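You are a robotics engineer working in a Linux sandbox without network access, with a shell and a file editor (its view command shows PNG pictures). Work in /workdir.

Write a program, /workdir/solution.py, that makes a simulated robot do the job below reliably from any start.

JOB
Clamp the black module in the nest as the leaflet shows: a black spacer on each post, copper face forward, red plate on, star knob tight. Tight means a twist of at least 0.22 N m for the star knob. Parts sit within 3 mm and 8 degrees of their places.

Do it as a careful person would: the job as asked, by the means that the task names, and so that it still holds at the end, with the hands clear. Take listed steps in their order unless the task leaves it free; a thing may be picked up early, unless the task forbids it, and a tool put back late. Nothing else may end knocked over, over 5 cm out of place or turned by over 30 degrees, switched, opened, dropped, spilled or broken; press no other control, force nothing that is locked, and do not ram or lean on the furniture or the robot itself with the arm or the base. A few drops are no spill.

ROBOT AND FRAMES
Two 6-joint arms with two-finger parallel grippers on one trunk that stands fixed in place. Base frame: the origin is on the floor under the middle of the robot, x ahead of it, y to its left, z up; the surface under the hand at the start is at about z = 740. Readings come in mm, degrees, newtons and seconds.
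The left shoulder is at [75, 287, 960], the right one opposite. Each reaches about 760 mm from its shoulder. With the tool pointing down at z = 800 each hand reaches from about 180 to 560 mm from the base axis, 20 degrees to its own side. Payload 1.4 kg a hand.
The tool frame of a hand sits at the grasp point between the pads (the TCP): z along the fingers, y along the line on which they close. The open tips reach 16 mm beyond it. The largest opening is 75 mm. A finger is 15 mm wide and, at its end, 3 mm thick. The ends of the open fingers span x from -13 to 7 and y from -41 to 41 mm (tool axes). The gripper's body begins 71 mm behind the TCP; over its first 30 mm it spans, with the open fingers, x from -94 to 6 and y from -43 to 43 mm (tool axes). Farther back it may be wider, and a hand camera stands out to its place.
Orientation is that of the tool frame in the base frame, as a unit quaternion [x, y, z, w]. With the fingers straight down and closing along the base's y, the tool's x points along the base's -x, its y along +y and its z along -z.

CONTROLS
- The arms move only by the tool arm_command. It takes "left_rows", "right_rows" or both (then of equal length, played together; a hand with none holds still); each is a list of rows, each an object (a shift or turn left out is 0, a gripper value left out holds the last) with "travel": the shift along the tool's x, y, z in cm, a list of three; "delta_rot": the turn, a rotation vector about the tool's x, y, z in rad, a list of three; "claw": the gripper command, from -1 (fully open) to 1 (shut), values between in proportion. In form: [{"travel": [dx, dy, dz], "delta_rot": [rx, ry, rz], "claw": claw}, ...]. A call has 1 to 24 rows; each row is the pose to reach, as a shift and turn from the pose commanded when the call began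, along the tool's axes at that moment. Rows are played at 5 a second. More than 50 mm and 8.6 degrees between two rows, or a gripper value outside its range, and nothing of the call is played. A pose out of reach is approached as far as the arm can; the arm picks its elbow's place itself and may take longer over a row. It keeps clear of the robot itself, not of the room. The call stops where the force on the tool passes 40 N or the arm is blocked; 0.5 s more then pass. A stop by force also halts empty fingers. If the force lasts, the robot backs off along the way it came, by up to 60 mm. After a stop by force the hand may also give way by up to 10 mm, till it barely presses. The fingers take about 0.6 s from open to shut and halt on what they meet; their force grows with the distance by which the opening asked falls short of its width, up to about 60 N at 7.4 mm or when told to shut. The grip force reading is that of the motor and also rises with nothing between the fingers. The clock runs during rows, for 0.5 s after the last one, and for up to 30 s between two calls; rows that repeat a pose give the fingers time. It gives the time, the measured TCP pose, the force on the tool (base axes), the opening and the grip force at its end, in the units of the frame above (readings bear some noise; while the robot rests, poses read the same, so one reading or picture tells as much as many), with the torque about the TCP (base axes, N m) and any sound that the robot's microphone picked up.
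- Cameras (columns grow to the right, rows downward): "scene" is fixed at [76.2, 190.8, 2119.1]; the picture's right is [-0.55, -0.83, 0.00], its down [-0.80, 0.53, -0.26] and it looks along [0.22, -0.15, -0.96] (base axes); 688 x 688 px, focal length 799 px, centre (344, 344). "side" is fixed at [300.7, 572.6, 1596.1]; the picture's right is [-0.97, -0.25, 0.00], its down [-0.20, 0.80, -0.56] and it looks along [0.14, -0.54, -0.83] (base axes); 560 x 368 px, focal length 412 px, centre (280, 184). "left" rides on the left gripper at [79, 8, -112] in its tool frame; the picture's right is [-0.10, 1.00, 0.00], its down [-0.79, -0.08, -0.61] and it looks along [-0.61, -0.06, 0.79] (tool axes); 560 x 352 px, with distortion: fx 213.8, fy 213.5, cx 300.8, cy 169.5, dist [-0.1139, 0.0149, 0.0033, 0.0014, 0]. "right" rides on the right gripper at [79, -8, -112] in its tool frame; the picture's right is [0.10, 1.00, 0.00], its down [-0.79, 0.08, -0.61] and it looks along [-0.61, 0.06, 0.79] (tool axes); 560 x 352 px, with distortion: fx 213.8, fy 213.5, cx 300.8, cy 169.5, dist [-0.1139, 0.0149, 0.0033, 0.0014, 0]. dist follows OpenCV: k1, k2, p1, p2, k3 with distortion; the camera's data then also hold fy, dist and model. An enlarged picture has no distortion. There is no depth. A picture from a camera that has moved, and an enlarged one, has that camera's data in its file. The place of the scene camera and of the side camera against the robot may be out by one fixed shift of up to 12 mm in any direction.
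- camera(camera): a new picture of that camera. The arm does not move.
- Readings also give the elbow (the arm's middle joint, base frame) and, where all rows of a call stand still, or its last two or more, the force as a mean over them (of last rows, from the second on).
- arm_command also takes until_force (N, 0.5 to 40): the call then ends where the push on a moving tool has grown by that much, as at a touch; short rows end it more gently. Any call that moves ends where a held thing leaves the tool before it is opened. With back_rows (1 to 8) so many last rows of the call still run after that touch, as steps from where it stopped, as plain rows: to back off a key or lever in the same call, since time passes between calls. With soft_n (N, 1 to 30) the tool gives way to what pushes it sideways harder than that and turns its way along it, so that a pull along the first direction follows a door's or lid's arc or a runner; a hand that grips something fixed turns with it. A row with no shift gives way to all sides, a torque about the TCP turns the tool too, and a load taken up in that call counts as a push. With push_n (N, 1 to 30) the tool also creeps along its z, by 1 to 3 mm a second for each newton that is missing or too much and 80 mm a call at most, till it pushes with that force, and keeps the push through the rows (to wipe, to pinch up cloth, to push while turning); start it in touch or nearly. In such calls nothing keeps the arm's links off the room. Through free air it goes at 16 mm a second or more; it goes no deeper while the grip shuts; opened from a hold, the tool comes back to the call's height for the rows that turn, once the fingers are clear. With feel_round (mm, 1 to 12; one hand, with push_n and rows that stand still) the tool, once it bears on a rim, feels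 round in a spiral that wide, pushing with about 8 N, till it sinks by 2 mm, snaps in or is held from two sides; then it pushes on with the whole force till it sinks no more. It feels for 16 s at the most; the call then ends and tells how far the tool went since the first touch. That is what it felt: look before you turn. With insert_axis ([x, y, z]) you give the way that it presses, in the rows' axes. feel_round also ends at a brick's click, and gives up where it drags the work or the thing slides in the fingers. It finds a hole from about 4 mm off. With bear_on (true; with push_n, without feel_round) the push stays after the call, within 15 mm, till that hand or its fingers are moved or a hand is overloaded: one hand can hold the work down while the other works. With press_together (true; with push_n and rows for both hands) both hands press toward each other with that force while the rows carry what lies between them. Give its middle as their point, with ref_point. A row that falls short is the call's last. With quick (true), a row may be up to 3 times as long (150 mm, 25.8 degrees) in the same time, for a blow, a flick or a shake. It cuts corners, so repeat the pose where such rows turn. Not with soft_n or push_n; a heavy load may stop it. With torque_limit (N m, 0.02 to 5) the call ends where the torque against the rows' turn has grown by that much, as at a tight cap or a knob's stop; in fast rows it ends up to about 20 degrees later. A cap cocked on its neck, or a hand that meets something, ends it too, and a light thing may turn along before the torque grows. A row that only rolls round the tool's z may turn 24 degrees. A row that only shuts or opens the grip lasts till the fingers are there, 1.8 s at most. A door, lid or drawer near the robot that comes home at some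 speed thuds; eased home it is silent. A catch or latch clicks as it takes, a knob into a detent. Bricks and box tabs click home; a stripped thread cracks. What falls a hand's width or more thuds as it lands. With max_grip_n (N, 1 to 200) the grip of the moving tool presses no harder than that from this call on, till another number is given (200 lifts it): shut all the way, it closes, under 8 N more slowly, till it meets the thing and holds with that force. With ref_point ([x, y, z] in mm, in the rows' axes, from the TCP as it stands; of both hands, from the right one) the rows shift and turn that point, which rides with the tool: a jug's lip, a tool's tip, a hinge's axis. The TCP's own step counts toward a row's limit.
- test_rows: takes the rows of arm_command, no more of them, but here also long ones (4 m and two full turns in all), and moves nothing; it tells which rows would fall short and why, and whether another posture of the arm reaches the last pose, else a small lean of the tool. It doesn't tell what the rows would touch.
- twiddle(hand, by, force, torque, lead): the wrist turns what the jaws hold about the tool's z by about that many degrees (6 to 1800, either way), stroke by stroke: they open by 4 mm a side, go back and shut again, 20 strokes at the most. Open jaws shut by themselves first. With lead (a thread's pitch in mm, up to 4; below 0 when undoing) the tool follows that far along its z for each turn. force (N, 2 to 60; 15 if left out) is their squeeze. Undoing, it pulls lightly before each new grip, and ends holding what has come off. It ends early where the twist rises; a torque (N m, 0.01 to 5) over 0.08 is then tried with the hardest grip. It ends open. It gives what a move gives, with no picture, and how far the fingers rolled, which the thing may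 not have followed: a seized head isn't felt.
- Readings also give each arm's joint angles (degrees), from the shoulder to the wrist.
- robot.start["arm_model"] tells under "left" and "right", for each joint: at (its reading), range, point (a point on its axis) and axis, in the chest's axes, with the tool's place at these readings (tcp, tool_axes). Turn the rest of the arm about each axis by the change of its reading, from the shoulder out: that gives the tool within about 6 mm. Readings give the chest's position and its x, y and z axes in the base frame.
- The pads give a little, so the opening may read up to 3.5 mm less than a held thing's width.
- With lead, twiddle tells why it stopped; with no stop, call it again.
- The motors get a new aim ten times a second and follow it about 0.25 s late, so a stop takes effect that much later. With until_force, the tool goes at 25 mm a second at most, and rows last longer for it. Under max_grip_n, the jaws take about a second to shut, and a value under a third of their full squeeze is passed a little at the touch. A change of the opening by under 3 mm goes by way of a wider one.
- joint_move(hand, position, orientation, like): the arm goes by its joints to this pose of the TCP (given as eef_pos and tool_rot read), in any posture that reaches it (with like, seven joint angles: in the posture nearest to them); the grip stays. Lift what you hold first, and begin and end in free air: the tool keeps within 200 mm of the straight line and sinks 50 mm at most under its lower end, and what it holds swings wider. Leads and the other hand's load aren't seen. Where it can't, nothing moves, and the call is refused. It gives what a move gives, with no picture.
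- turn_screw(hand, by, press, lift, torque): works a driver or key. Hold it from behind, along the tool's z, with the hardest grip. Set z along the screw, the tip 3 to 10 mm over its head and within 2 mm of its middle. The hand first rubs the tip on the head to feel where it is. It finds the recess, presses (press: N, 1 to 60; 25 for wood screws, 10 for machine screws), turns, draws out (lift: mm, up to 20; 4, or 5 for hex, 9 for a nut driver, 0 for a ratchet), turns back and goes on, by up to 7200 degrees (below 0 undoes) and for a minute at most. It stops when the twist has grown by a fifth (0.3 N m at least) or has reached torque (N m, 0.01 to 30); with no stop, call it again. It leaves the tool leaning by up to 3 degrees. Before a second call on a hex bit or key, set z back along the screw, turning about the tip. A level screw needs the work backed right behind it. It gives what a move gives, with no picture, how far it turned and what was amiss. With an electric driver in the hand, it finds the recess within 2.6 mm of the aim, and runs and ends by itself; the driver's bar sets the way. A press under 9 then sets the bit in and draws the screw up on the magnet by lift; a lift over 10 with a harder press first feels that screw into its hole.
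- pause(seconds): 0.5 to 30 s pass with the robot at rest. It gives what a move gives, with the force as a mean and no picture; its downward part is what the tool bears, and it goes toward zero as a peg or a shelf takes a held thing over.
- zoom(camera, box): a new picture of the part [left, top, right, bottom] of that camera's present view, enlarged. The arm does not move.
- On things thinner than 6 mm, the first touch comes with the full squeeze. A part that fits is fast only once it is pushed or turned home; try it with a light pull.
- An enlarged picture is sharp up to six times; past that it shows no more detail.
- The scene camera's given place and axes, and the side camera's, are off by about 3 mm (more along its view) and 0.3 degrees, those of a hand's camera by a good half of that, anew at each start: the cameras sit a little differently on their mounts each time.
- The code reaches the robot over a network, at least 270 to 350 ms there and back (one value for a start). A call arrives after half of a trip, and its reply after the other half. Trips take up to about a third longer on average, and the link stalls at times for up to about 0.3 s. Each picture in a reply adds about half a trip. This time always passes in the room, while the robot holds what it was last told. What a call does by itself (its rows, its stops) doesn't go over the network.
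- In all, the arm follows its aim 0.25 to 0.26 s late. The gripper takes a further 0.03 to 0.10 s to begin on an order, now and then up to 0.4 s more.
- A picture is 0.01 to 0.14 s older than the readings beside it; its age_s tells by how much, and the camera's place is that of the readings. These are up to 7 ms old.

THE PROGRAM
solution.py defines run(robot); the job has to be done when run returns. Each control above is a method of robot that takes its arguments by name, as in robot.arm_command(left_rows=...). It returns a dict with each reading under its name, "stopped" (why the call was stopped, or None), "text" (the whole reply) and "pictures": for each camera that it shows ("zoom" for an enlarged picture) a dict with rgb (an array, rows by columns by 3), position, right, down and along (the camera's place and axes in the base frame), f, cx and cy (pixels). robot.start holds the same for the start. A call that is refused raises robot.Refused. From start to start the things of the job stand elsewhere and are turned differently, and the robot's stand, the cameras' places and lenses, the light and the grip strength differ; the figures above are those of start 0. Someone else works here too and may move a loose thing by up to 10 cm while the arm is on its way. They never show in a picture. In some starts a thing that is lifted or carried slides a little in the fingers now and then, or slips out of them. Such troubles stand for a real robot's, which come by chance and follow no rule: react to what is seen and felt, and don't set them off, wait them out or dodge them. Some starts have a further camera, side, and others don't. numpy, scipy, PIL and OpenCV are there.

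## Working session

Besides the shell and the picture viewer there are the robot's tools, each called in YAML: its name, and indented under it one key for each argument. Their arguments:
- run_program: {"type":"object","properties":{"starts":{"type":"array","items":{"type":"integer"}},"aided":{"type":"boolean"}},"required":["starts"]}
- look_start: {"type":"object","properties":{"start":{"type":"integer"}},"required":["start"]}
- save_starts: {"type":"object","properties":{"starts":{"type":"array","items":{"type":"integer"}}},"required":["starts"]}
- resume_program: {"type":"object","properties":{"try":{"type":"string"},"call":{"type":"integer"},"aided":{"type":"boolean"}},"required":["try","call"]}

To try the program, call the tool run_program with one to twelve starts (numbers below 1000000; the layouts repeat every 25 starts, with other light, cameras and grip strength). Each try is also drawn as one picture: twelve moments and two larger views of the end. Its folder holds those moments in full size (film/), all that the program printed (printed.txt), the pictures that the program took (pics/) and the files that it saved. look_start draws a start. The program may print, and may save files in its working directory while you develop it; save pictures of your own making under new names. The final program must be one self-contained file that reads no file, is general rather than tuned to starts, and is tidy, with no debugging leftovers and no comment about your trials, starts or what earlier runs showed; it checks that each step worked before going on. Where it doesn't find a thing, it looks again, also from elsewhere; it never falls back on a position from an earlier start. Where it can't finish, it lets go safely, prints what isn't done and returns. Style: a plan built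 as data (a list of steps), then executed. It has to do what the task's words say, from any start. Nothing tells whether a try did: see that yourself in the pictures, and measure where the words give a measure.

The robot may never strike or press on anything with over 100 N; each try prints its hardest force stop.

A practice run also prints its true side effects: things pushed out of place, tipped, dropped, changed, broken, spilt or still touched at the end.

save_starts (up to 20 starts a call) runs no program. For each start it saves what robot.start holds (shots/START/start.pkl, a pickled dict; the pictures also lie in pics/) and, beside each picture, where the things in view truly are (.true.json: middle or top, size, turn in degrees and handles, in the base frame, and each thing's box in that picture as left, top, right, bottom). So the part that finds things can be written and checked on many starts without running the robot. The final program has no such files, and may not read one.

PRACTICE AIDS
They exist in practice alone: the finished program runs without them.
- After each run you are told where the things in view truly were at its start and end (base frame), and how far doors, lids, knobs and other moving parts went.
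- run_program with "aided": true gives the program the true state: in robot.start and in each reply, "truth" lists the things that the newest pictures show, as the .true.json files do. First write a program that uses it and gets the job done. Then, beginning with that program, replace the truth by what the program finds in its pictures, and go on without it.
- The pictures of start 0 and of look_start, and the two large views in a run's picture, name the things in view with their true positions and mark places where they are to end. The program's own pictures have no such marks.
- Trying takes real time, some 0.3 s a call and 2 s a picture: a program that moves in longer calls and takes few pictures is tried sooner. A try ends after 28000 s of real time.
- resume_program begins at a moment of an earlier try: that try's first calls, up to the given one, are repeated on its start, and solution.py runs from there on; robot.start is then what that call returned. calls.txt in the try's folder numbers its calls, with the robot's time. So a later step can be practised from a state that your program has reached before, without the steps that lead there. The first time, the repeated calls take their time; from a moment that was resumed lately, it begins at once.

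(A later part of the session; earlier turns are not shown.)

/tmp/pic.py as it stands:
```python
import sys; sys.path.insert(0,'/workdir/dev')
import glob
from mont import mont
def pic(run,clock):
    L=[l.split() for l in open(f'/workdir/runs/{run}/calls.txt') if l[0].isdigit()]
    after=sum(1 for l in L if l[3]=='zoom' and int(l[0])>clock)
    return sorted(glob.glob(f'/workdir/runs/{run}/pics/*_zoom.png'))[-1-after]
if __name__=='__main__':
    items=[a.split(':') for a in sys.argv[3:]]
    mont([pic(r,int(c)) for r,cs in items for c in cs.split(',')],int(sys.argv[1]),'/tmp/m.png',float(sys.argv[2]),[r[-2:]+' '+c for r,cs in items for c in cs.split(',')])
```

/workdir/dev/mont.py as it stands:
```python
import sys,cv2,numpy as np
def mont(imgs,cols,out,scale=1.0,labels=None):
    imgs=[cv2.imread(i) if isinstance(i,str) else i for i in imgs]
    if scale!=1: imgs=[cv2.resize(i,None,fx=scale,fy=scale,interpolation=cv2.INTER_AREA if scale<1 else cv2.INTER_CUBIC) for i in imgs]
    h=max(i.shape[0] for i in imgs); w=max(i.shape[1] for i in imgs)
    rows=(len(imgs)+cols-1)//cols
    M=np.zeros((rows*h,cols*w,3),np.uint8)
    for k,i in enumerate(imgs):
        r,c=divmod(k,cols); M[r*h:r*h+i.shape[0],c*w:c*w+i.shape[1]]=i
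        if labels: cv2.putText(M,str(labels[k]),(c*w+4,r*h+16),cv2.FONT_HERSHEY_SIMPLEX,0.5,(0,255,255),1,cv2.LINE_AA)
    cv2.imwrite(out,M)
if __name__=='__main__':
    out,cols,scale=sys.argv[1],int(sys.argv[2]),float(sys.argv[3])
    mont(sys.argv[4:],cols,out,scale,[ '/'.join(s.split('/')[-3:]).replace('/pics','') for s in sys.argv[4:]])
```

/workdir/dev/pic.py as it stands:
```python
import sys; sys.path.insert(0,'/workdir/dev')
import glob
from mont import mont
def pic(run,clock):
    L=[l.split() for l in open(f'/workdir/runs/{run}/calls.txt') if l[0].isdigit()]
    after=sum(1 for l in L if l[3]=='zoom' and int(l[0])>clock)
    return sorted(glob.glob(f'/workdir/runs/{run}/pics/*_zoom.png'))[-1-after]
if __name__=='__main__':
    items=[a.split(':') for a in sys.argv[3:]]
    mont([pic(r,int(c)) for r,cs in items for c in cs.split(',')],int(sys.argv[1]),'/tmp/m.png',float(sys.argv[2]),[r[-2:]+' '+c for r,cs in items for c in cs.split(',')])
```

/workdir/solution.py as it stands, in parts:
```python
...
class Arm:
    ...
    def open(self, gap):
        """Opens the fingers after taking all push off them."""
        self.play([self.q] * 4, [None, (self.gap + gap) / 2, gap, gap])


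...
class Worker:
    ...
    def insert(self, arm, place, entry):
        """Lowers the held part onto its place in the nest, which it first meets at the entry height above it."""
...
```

View /tmp/m.png

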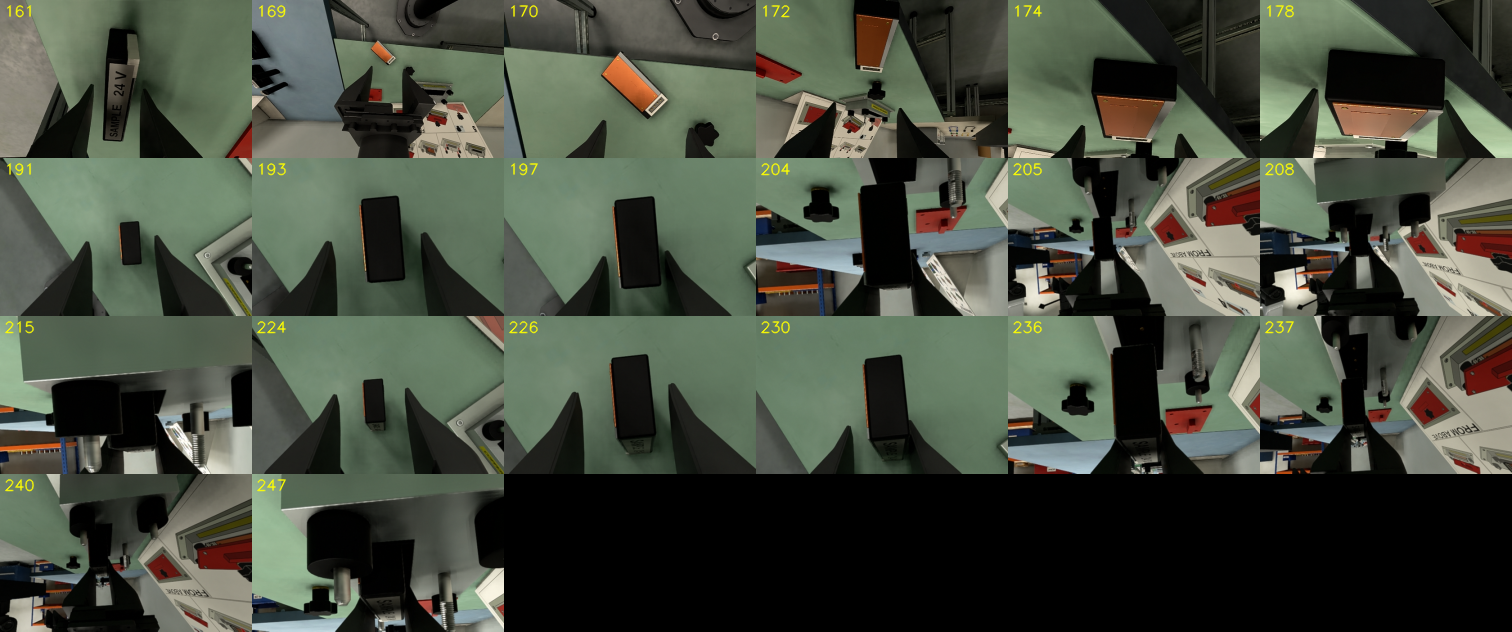

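run_program:
  starts: [324,1021,2015,3014,4018,5023,6005,7000,8009,9021,10017,11002]

```text
start 324: the program ran to its end; ended at 760 s after 329 calls; force stops 0; side effects: none; picture: runs/059_start324/film.png
truly, at the start (base frame, mm): sample module middle [431.0, 44.0, 761.0], turned -22.0 degrees; clamp plate middle [378.0, -297.0, 750.0], turned 115.0 degrees; nest spacer middle [555.0, 73.0, 748.0], turned 107.0 degrees; nest spacer middle [382.0, -44.0, 748.0], turned 114.0 degrees; nest spacer middle [342.0, 7.0, 748.0], turned 8.0 degrees; nest spacer middle [527.0, 167.0, 748.0], turned -147.0 degrees; star knob middle [349.0, -148.0, 757.0], turned -120.0 degrees; electronic load middle [433.0, 620.0, 799.0], turned -90.0 degrees; nest leaflet middle [691.0, -143.0, 873.0], turned -87.0 degrees
truly, at the end (base frame, mm): sample module middle [485.0, -123.0, 771.0], turned -90.0 degrees; clamp plate middle [503.0, -123.0, 802.0], turned -90.0 degrees; nest spacer middle [475.0, -188.0, 784.0], turned 84.0 degrees; nest spacer middle [532.0, -58.0, 784.0], turned 106.0 degrees; nest spacer middle [532.0, -188.0, 784.0], turned -26.0 degrees; nest spacer middle [474.0, -58.0, 784.0], turned -179.0 degrees; star knob middle [521.0, -123.0, 815.0], turned -168.0 degrees; electronic load middle [433.0, 620.0, 799.0], turned -90.0 degrees
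The module is clamped and the knob is tight.

start 1021: the program ran to its end; ended at 889 s after 394 calls; force stops 0; side effects: none; picture: runs/059_start1021/film.png
truly, at the start (base frame, mm): sample module middle [462.0, 16.0, 761.0], turned -128.0 degrees; clamp plate middle [567.0, -289.0, 750.0], turned 147.0 degrees; nest spacer middle [463.0, -72.0, 748.0], turned -168.0 degrees; nest spacer middle [484.0, 104.0, 748.0], turned -14.0 degrees; nest spacer middle [482.0, 359.0, 748.0], turned -147.0 degrees; nest spacer middle [761.0, 186.0, 748.0], turned -46.0 degrees; star knob middle [486.0, -133.0, 757.0], turned 116.0 degrees; long sleeve middle [548.0, -725.0, 773.0], turned -90.0 degrees
truly, at the end (base frame, mm): sample module middle [585.0, -22.0, 771.0], turned -90.0 degrees; clamp plate middle [603.0, -24.0, 802.0], turned -90.0 degrees; nest spacer middle [632.0, -88.0, 784.0], turned -176.0 degrees; nest spacer middle [632.0, 42.0, 784.0], turned -18.0 degrees; nest spacer middle [574.0, 42.0, 784.0], turned -170.0 degrees; nest spacer middle [574.0, -88.0, 784.0], turned -89.0 degrees; star knob middle [621.0, -23.0, 815.0], turned 101.0 degrees
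Trouble (put a spacer on post 1): the spacer is not where it was seen
The module is clamped and the knob is tight.

start 2015: the program ran to its end; ended at 870 s after 391 calls; force stops 0; side effects: none; picture: runs/059_start2015/film.png
truly, at the start (base frame, mm): sample module middle [492.0, 224.0, 761.0], turned 85.0 degrees; clamp plate middle [518.0, -253.0, 750.0], turned 90.0 degrees; nest spacer middle [357.0, 251.0, 748.0], turned -148.0 degrees; nest spacer middle [507.0, 327.0, 748.0], turned -49.0 degrees; nest spacer middle [666.0, 302.0, 748.0], turned 97.0 degrees; nest spacer middle [384.0, 46.0, 748.0], turned 36.0 degrees; star knob middle [353.0, -143.0, 757.0], turned -54.0 degrees
truly, at the end (base frame, mm): sample module middle [485.0, 27.0, 771.0], turned -90.0 degrees; clamp plate middle [503.0, 27.0, 802.0], turned -90.0 degrees; nest spacer middle [532.0, -38.0, 784.0], turned -173.0 degrees; nest spacer middle [474.0, 92.0, 784.0], turned -88.0 degrees; nest spacer middle [474.0, -37.0, 784.0], turned 54.0 degrees; nest spacer middle [532.0, 93.0, 784.0], turned 45.0 degrees; star knob middle [521.0, 27.0, 815.0], turned -98.0 degrees; long sleeve middle [448.0, -675.0, 773.0], turned -90.0 degrees; electronic load middle [433.0, 770.0, 799.0], turned -90.0 degrees
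The module is clamped and the knob is tight.

start 3014: the program ran to its end; ended at 1005 s after 460 calls; force stops 0; side effects: none; picture: runs/059_start3014/film.png
truly, at the start (base frame, mm): sample module middle [493.0, -83.0, 761.0], turned 121.0 degrees; clamp plate middle [469.0, -217.0, 750.0], turned 154.0 degrees; nest spacer middle [572.0, 398.0, 748.0], turned 91.0 degrees; nest spacer middle [429.0, 377.0, 748.0], turned -40.0 degrees; nest spacer middle [459.0, 124.0, 748.0], turned -87.0 degrees; nest spacer middle [445.0, 256.0, 748.0], turned 106.0 degrees; star knob middle [415.0, 9.0, 757.0], turned 24.0 degrees; long sleeve middle [498.0, -625.0, 773.0], turned -90.0 degrees; long sleeve middle [563.0, -625.0, 773.0], turned -90.0 degrees; electronic load middle [483.0, 820.0, 799.0], turned -90.0 degrees
truly, at the end (base frame, mm): sample module middle [535.0, 78.0, 771.0], turned -90.0 degrees; clamp plate middle [553.0, 78.0, 802.0], turned -90.0 degrees; nest spacer middle [582.0, 12.0, 784.0], turned 52.0 degrees; nest spacer middle [524.0, 142.0, 784.0], turned -79.0 degrees; nest spacer middle [582.0, 143.0, 784.0], turned -88.0 degrees; nest spacer middle [524.0, 12.0, 784.0], turned 72.0 degrees; star knob middle [571.0, 77.0, 815.0], turned 52.0 degrees; long sleeve middle [498.0, -625.0, 773.0], turned -90.0 degrees
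Trouble (put the red plate on): the plate is not where it was seen
Trouble (put the red plate on): the plate has slipped out
Trouble (free the hand): the left arm stopped in row 1 (left hand): the held thing left the tool; the commanded pose is now the measured one
Trouble (put the red plate on): the left arm stopped in row 12 (left hand): the held thing left the tool; the commanded pose is now the measured one
Trouble (set the star knob on the stud): the knob is not where it was seen
The module is clamped and the knob is tight.

start 4018: the program ran to its end; ended at 789 s after 350 calls; force stops 0; side effects: none; picture: runs/059_start4018/film.png
truly, at the start (base frame, mm): sample module middle [307.0, 154.0, 761.0], turned 144.0 degrees; clamp plate middle [402.0, -184.0, 750.0], turned 79.0 degrees; nest spacer middle [346.0, 395.0, 748.0], turned -33.0 degrees; nest spacer middle [328.0, 307.0, 748.0], turned -142.0 degrees; nest spacer middle [502.0, 221.0, 748.0], turned 14.0 degrees; nest spacer middle [456.0, 275.0, 748.0], turned -144.0 degrees; star knob middle [296.0, -2.0, 757.0], turned 38.0 degrees; nest leaflet middle [646.0, 82.0, 873.0], turned -91.0 degrees
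truly, at the end (base frame, mm): sample module middle [435.0, 77.0, 771.0], turned -90.0 degrees; clamp plate middle [453.0, 77.0, 802.0], turned -89.0 degrees; nest spacer middle [482.0, 142.0, 784.0], turned -67.0 degrees; nest spacer middle [482.0, 12.0, 784.0], turned -176.0 degrees; nest spacer middle [424.0, 12.0, 784.0], turned -29.0 degrees; nest spacer middle [424.0, 142.0, 784.0], turned -165.0 degrees; star knob middle [471.0, 77.0, 815.0], turned 70.0 degrees; long sleeve middle [398.0, -625.0, 773.0], turned -90.0 degrees; long sleeve middle [463.0, -625.0, 773.0], turned -90.0 degrees; electronic load middle [383.0, 820.0, 799.0], turned -90.0 degrees
The module is clamped and the knob is tight.

start 5023: the program ran to its end; ended at 832 s after 372 calls; force stops 0; side effects: none; picture: runs/059_start5023/film.png
truly, at the start (base frame, mm): sample module middle [356.0, -311.0, 761.0], turned 81.0 degrees; clamp plate middle [551.0, -396.0, 750.0], turned 92.0 degrees; nest spacer middle [368.0, -22.0, 748.0], turned 80.0 degrees; nest spacer middle [387.0, 76.0, 748.0], turned -121.0 degrees; nest spacer middle [331.0, -130.0, 748.0], turned 0.0 degrees; nest spacer middle [459.0, 235.0, 748.0], turned -32.0 degrees; star knob middle [392.0, -211.0, 757.0], turned 43.0 degrees; electronic load middle [433.0, 670.0, 799.0], turned -90.0 degrees; nest leaflet middle [678.0, -49.0, 873.0], turned -85.0 degrees
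truly, at the end (base frame, mm): sample module middle [485.0, -73.0, 771.0], turned -90.0 degrees; clamp plate middle [503.0, -72.0, 802.0], turned -90.0 degrees; nest spacer middle [474.0, -138.0, 784.0], turned 52.0 degrees; nest spacer middle [532.0, -8.0, 784.0], turned -119.0 degrees; nest spacer middle [532.0, -138.0, 784.0], turned -16.0 degrees; nest spacer middle [474.0, -8.0, 784.0], turned -15.0 degrees; star knob middle [521.0, -73.0, 815.0], turned -14.0 degrees; electronic load middle [433.0, 670.0, 799.0], turned -90.0 degrees
Trouble (put a spacer on post 3): the spacer is not where it was seen
Trouble (put a spacer on post 4): the spacer is not where it was seen
Trouble (put the red plate on): the right arm stopped in row 6 (right hand): the held thing left the tool; the commanded pose is now the measured one
The module is clamped and the knob is tight.

start 6005: the program ran to its end; ended at 761 s after 345 calls; force stops 0; side effects: none; picture: runs/059_start6005/film.png
truly, at the start (base frame, mm): sample module middle [583.0, 237.0, 761.0], turned 154.0 degrees; clamp plate middle [520.0, -331.0, 750.0], turned -69.0 degrees; nest spacer middle [441.0, 177.0, 748.0], turned 136.0 degrees; nest spacer middle [384.0, 123.0, 748.0], turned 5.0 degrees; nest spacer middle [484.0, 82.0, 748.0], turned 44.0 degrees; nest spacer middle [402.0, -110.0, 748.0], turned -117.0 degrees; star knob middle [408.0, 1.0, 757.0], turned 89.0 degrees; nest leaflet middle [739.0, -58.0, 873.0], turned -86.0 degrees
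truly, at the end (base frame, mm): sample module middle [535.0, -73.0, 771.0], turned -90.0 degrees; clamp plate middle [552.0, -73.0, 802.0], turned -90.0 degrees; nest spacer middle [524.0, -138.0, 784.0], turned 106.0 degrees; nest spacer middle [582.0, -8.0, 784.0], turned -16.0 degrees; nest spacer middle [524.0, -8.0, 784.0], turned 41.0 degrees; nest spacer middle [582.0, -138.0, 784.0], turned -133.0 degrees; star knob middle [571.0, -73.0, 815.0], turned 21.0 degrees; electronic load middle [483.0, 670.0, 799.0], turned -90.0 degrees
The module is clamped and the knob is tight.

start 7000: the program ran to its end; ended at 821 s after 356 calls; force stops 0; side effects: none; picture: runs/059_start7000/film.png
truly, at the start (base frame, mm): sample module middle [440.0, -178.0, 761.0], turned -173.0 degrees; clamp plate middle [491.0, -267.0, 750.0], turned 170.0 degrees; nest spacer middle [478.0, 379.0, 748.0], turned 25.0 degrees; nest spacer middle [421.0, 319.0, 748.0], turned 32.0 degrees; nest spacer middle [454.0, 30.0, 748.0], turned 23.0 degrees; nest spacer middle [446.0, 175.0, 748.0], turned -136.0 degrees; star knob middle [445.0, -104.0, 757.0], turned -23.0 degrees; electronic load middle [483.0, 770.0, 799.0], turned -90.0 degrees
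truly, at the end (base frame, mm): sample module middle [535.0, 27.0, 771.0], turned -90.0 degrees; clamp plate middle [553.0, 27.0, 802.0], turned -90.0 degrees; nest spacer middle [582.0, 92.0, 784.0], turned 0.0 degrees; nest spacer middle [524.0, 92.0, 784.0], turned 16.0 degrees; nest spacer middle [582.0, -38.0, 784.0], turned 13.0 degrees; nest spacer middle [524.0, -38.0, 784.0], turned -158.0 degrees; star knob middle [571.0, 27.0, 815.0], turned -86.0 degrees; long sleeve middle [498.0, -675.0, 773.0], turned -90.0 degrees
Trouble (put the red plate on): the plate has slid in the fingers
The module is clamped and the knob is tight.

start 8009: the program ran to its end; ended at 773 s after 347 calls; force stops 0; side effects: none; picture: runs/059_start8009/film.png
truly, at the start (base frame, mm): sample module middle [364.0, 200.0, 761.0], turned -94.0 degrees; clamp plate middle [563.0, -292.0, 750.0], turned 36.0 degrees; nest spacer middle [359.0, 321.0, 748.0], turned -31.0 degrees; nest spacer middle [410.0, 174.0, 748.0], turned -47.0 degrees; nest spacer middle [370.0, 104.0, 748.0], turned -90.0 degrees; nest spacer middle [606.0, 386.0, 748.0], turned -52.0 degrees; star knob middle [421.0, -106.0, 757.0], turned 157.0 degrees; long sleeve middle [448.0, -675.0, 773.0], turned -90.0 degrees; long sleeve middle [513.0, -675.0, 773.0], turned -90.0 degrees; nest leaflet middle [677.0, 31.0, 873.0], turned -95.0 degrees
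truly, at the end (base frame, mm): sample module middle [485.0, 27.0, 771.0], turned -90.0 degrees; clamp plate middle [353.0, 3.0, 749.0], turned -50.0 degrees; nest spacer middle [532.0, 92.0, 784.0], turned -69.0 degrees; nest spacer middle [474.0, 92.0, 784.0], turned -67.0 degrees; nest spacer middle [532.0, -38.0, 784.0], turned -103.0 degrees; nest spacer middle [474.0, -38.0, 784.0], turned -105.0 degrees; star knob middle [421.0, -106.0, 757.0], turned 157.0 degrees; long sleeve middle [448.0, -675.0, 773.0], turned -90.0 degrees; electronic load middle [433.0, 770.0, 799.0], turned -90.0 degrees; long sleeve middle [513.0, -675.0, 773.0], turned -90.0 degrees
Trouble (put the red plate on): the left arm stopped in row 15 (left hand): the held thing left the tool; the commanded pose is now the measured one
Trouble (put the red plate on): the plate is not where it was seen
Trouble (put the red plate on): no plate is to be seen
Trouble (put the red plate on): no plate is to be seen
Trouble (put the red plate on): the plate is not where it was seen
Trouble (put the red plate on): no plate is to be seen
Not done: put the red plate on; set the star knob on the stud; tighten the star knob; check the plate and take the hands clear

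start 9021: the program ran to its end; ended at 920 s after 429 calls; force stops 0; side effects: none; picture: runs/059_start9021/film.png
truly, at the start (base frame, mm): sample module middle [462.0, 16.0, 761.0], turned -128.0 degrees; clamp plate middle [568.0, -289.0, 750.0], turned 147.0 degrees; nest spacer middle [463.0, -72.0, 748.0], turned -168.0 degrees; nest spacer middle [484.0, 104.0, 748.0], turned -14.0 degrees; nest spacer middle [482.0, 359.0, 748.0], turned -147.0 degrees; nest spacer middle [761.0, 186.0, 748.0], turned -46.0 degrees; star knob middle [486.0, -133.0, 757.0], turned 116.0 degrees; long sleeve middle [548.0, -725.0, 773.0], turned -90.0 degrees
truly, at the end (base frame, mm): sample module middle [585.0, -22.0, 771.0], turned -90.0 degrees; clamp plate middle [602.0, -24.0, 802.0], turned -90.0 degrees; nest spacer middle [632.0, -88.0, 784.0], turned 179.0 degrees; nest spacer middle [632.0, 42.0, 784.0], turned -15.0 degrees; nest spacer middle [574.0, 42.0, 784.0], turned -177.0 degrees; nest spacer middle [574.0, -88.0, 784.0], turned -107.0 degrees; star knob middle [621.0, -23.0, 815.0], turned 107.0 degrees
The module is clamped and the knob is tight.

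start 10017: the program ran to its end; ended at 923 s after 418 calls; force stops 0; side effects: none; picture: runs/059_start10017/film.png
truly, at the start (base frame, mm): sample module middle [386.0, 21.0, 761.0], turned 177.0 degrees; clamp plate middle [408.0, -278.0, 750.0], turned -12.0 degrees; nest spacer middle [499.0, 139.0, 748.0], turned 61.0 degrees; nest spacer middle [376.0, 261.0, 748.0], turned -164.0 degrees; nest spacer middle [313.0, 15.0, 748.0], turned 86.0 degrees; nest spacer middle [360.0, 83.0, 748.0], turned -60.0 degrees; star knob middle [538.0, -191.0, 757.0], turned -73.0 degrees; long sleeve middle [448.0, -725.0, 773.0], turned -90.0 degrees; long sleeve middle [513.0, -725.0, 773.0], turned -90.0 degrees
truly, at the end (base frame, mm): sample module middle [484.0, -23.0, 771.0], turned -90.0 degrees; clamp plate middle [503.0, -23.0, 802.0], turned -90.0 degrees; nest spacer middle [532.0, 42.0, 784.0], turned 47.0 degrees; nest spacer middle [474.0, 42.0, 784.0], turned 165.0 degrees; nest spacer middle [474.0, -88.0, 784.0], turned 30.0 degrees; nest spacer middle [532.0, -88.0, 784.0], turned -76.0 degrees; star knob middle [521.0, -23.0, 815.0], turned -91.0 degrees; electronic load middle [433.0, 720.0, 799.0], turned -90.0 degrees
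The module is clamped and the knob is tight.

start 11002: the program ran to its end; ended at 802 s after 349 calls; force stops 0; side effects: none; picture: runs/059_start11002/film.png
truly, at the start (base frame, mm): sample module middle [345.0, 41.0, 761.0], turned -64.0 degrees; clamp plate middle [390.0, -362.0, 750.0], turned 172.0 degrees; nest spacer middle [539.0, 303.0, 748.0], turned 141.0 degrees; nest spacer middle [414.0, 312.0, 748.0], turned 64.0 degrees; nest spacer middle [577.0, 197.0, 748.0], turned -168.0 degrees; nest spacer middle [350.0, 137.0, 748.0], turned 156.0 degrees; star knob middle [328.0, -214.0, 757.0], turned 170.0 degrees; electronic load middle [383.0, 670.0, 799.0], turned -90.0 degrees; nest leaflet middle [642.0, -71.0, 873.0], turned -87.0 degrees
truly, at the end (base frame, mm): sample module middle [434.0, -72.0, 771.0], turned -90.0 degrees; clamp plate middle [453.0, -73.0, 802.0], turned -90.0 degrees; nest spacer middle [482.0, -8.0, 784.0], turned 109.0 degrees; nest spacer middle [424.0, -8.0, 784.0], turned 32.0 degrees; nest spacer middle [424.0, -138.0, 784.0], turned 148.0 degrees; nest spacer middle [482.0, -138.0, 784.0], turned 115.0 degrees; star knob middle [471.0, -73.0, 815.0], turned 134.0 degrees; electronic load middle [383.0, 670.0, 799.0], turned -90.0 degrees; long sleeve middle [398.0, -775.0, 773.0], turned -90.0 degrees
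Trouble (put the red plate on): the right arm stopped in row 19 (right hand): the held thing left the tool; the commanded pose is now the measured one
The module is clamped and the knob is tight.
```

```bash
cd /workdir; cp solution.py dev/backup/final_057.py; awk '$2>380 {printf "%s:%s:%s ", $1,int($2),substr($4,1,1)}' runs/059_start8009/calls.txt; echo; python3 - <<'E'
import sys; sys.path.insert(0,'/workdir/dev')
from pic import pic
from mont import mont
L=[l.split() for l in open('/workdir/runs/059_start8009/calls.txt') if l[0].isdigit()]
z=[int(l[0]) for l in L if l[3]=='zoom' and 400<float(l[1])]
print(z)
mont([pic('059_start8009',c) for c in z][:30],6,'/tmp/m.png',0.45,[str(c) for c in z][:30])
E
```

```text
186:382:a 187:386:a 188:392:a 189:395:a 190:395:z 191:398:a 192:398:z 193:400:a 194:401:a 195:402:a 196:403:z 197:405:a 198:407:a 199:409:a 200:415:a 201:418:a 202:420:a 203:422:a 204:424:a 205:426:a 206:432:a 207:437:a 208:443:a 209:445:a 210:446:z 211:448:a 212:448:z 213:450:a 214:451:a 215:453:a 216:453:z 217:456:a 218:458:a 219:463:a 220:467:a 221:469:a 222:470:z 223:474:a 224:475:j 225:475:z 226:479:a 227:479:z 228:483:a 229:483:z 230:484:z 231:491:a 232:494:a 233:495:z 234:495:z 235:502:a 236:504:a 237:504:z 238:505:z 239:511:a 240:514:a 241:514:z 242:515:z 243:521:a 244:527:a 245:530:a 246:530:z 247:532:a 248:538:a 249:541:a 250:542:z 251:542:z 252:549:a 253:552:a 254:552:z 255:553:z 256:560:a 257:560:z 258:561:z 259:562:z 260:563:z 261:566:a 262:566:z 263:567:z 264:568:z 265:574:a 266:576:a 267:582:a 268:585:a 269:585:z 270:586:z 271:591:a 272:591:z 273:592:z 274:593:z 275:595:a 276:601:a 277:604:a 278:605:z 279:605:z 280:607:z 281:607:z 282:608:z 283:614:a 284:618:a 285:619:z 286:620:z 287:626:a 288:629:a 289:629:z 290:630:z 291:630:z 292:631:z 293:631:z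 294:635:a 295:635:z 296:636:z 297:642:a 298:646:a 299:652:a 300:655:a 301:656:z 302:656:z 303:658:z 304:664:a 305:669:a 306:669:z 307:670:z 308:673:a 309:679:a 310:683:a 311:684:z 312:685:z 313:691:a 314:694:a 315:700:a 316:704:a 317:705:z 318:707:a 319:711:a 320:712:z 321:713:z 322:714:z 323:720:a 324:723:a 325:724:z 326:724:z 327:731:a 328:731:z 329:732:z 330:733:z 331:734:z 332:737:a 333:737:z 334:738:z 335:739:z 336:745:a 337:747:a 338:753:a 339:756:a 340:756:z 341:757:z 342:762:a 343:762:z 344:763:z 345:764:z 346:766:a 347:772:a 
[196, 210, 212, 216, 222, 225, 227, 229, 230, 233, 234, 237, 238, 241, 242, 246, 250, 251, 254, 255, 257, 258, 259, 260, 262, 263, 264, 269, 270, 272, 273, 274, 278, 279, 280, 281, 282, 285, 286, 289, 290, 291, 292, 293, 295, 296, 301, 302, 303, 306, 307, 311, 312, 317, 320, 321, 322, 325, 326, 328, 329, 330, 331, 333, 334, 335, 340, 341, 343, 344, 345]
```

View /tmp/m.png

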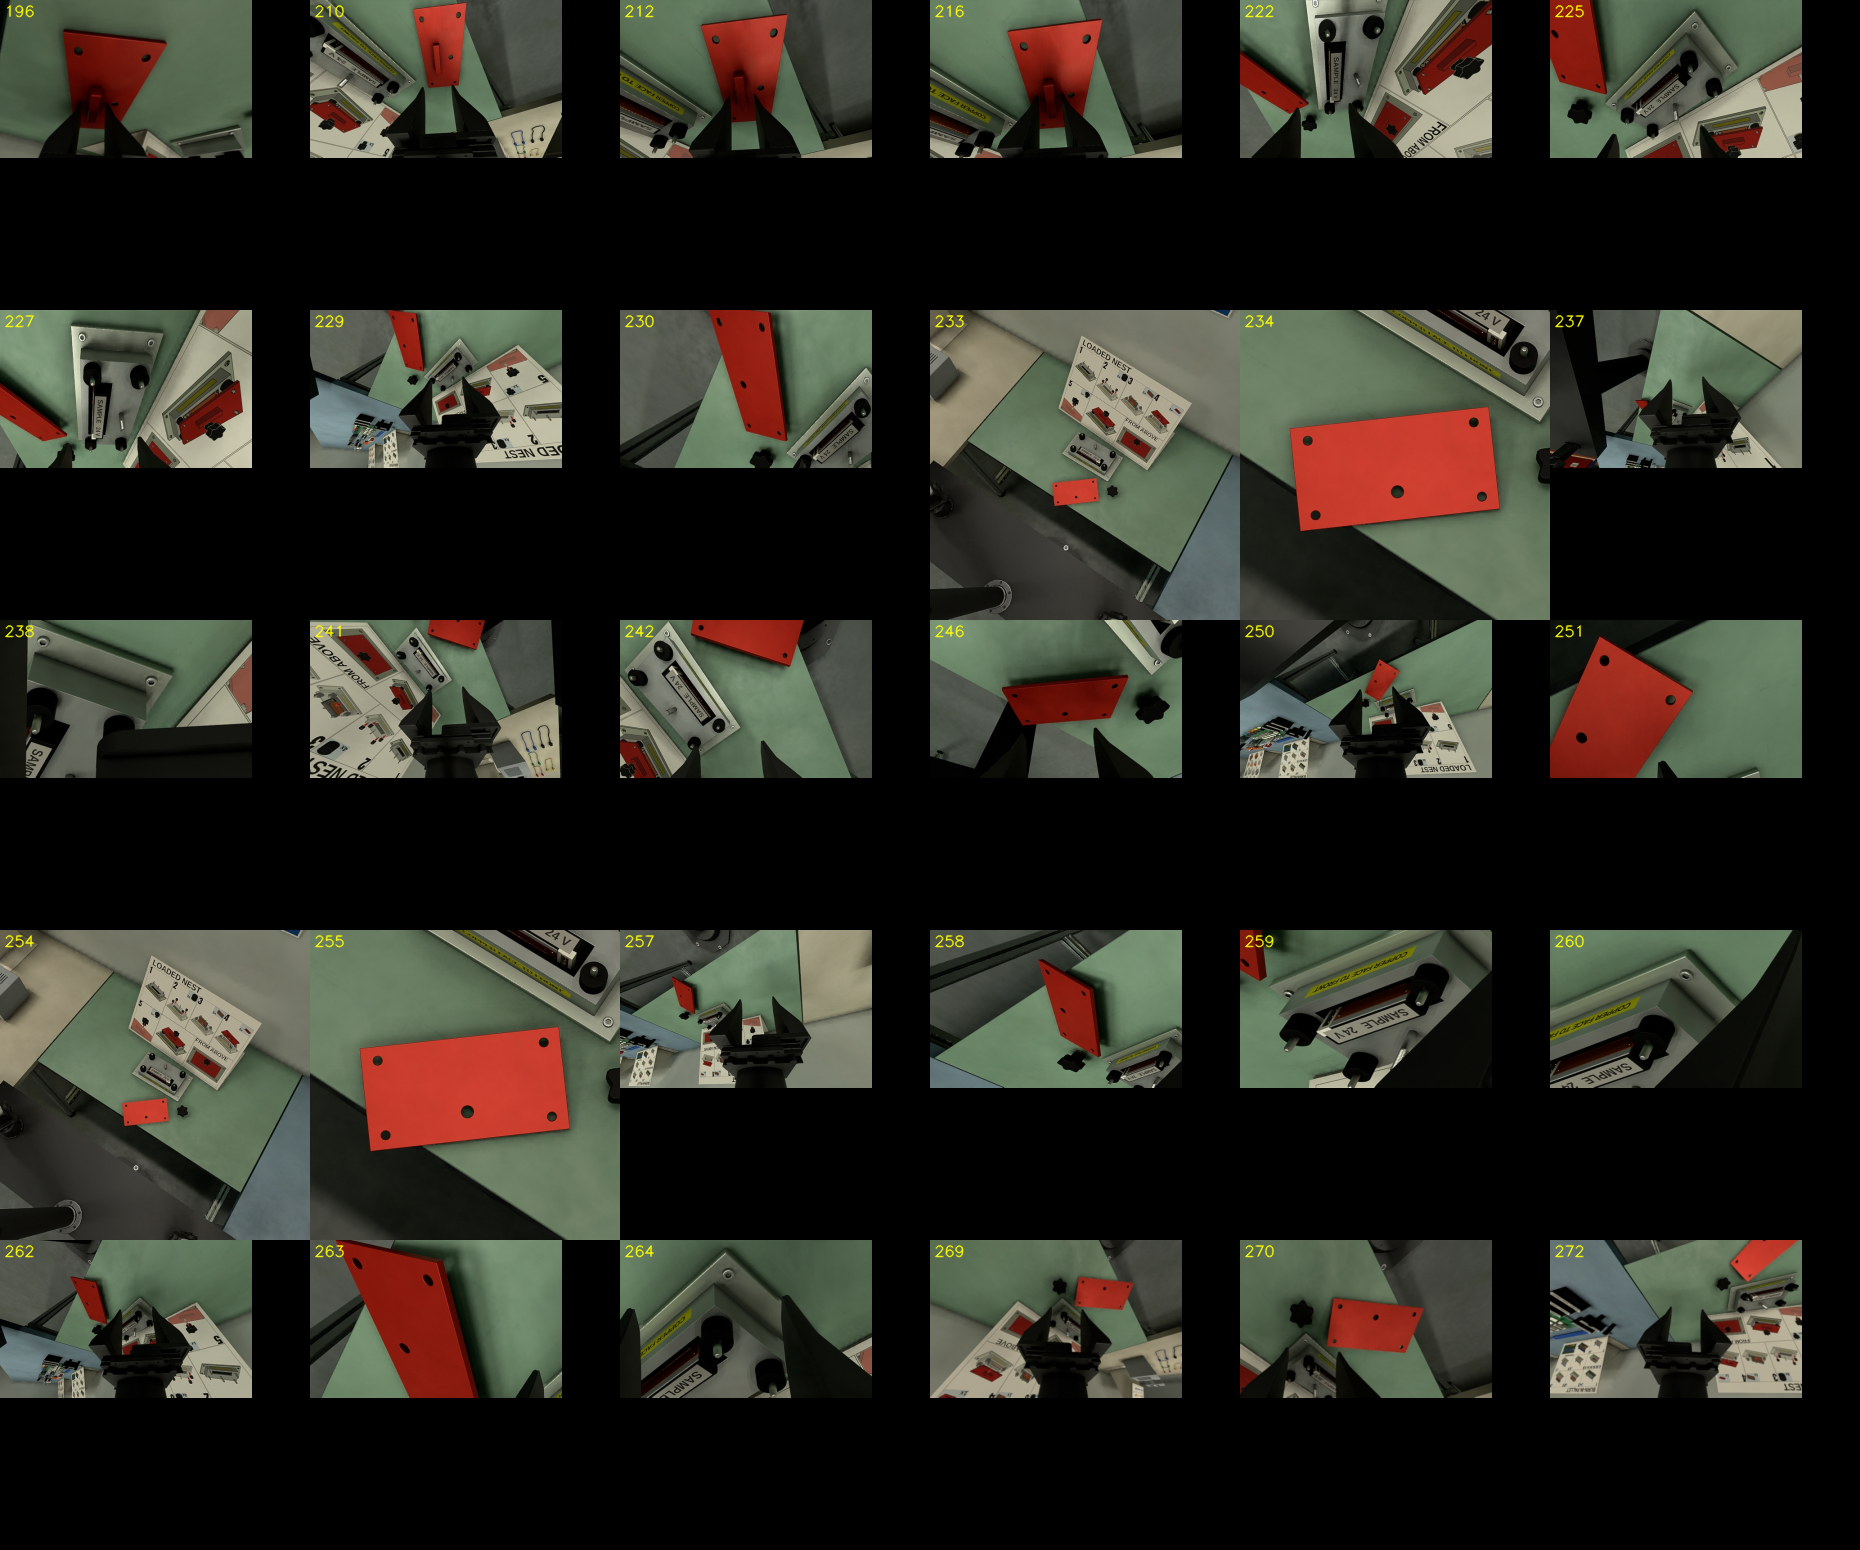

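```bash
cd /workdir; for d in runs/05[789]_start*; do cmp -s solution.py $d/solution.py || echo "differs: $d"; done; echo tries $(ls -d runs/05[789]_start* | wc -l); echo done $(grep -l "is clamped" runs/05[789]_start*/printed.txt | wc -l); echo "slipped out:" $(grep -l "slipped out\|left the tool" runs/05[789]_start*/printed.txt | cut -d/ -f2); echo "slid:" $(grep -l "has slid" runs/05[789]_start*/printed.txt | cut -d/ -f2); echo "not where seen:" $(grep -l "not where it was seen" runs/05[789]_start*/printed.txt | cut -d/ -f2); grep -n "#" solution.py | cut -c1-130; grep -n -i "start [0-9]\|trial\|debug\|layout" solution.py
```

```text
tries 36
done 35
slipped out: 058_start323 059_start11002 059_start3014 059_start5023 059_start8009
slid: 059_start7000
not where seen: 057_start303 057_start308 057_start310 058_start312 058_start315 058_start317 059_start1021 059_start3014 059_start5023 059_start8009
25:# ---------------------------------------------------------------- poses (4 x 4, mm)
91:# ---------------------------------------------------------------- shapes
165:# ---------------------------------------------------------------- the things of the job
166:# Each has its origin under its middle. The nest's x runs along it and its y to the back;
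167:# a part has the nest's axes once it is in place.
298:# ---------------------------------------------------------------- fitting shapes to pictures
490:# ---------------------------------------------------------------- cameras and arms
759:# ---------------------------------------------------------------- what stands where
1019:# ---------------------------------------------------------------- choosing grips and ways
1280:# ---------------------------------------------------------------- skills
1295:    # ---- moving
1331:    # ---- looking
1504:    # ---- handling
1661:    # ---- the steps of the job
1752:# ---------------------------------------------------------------- the plan
```

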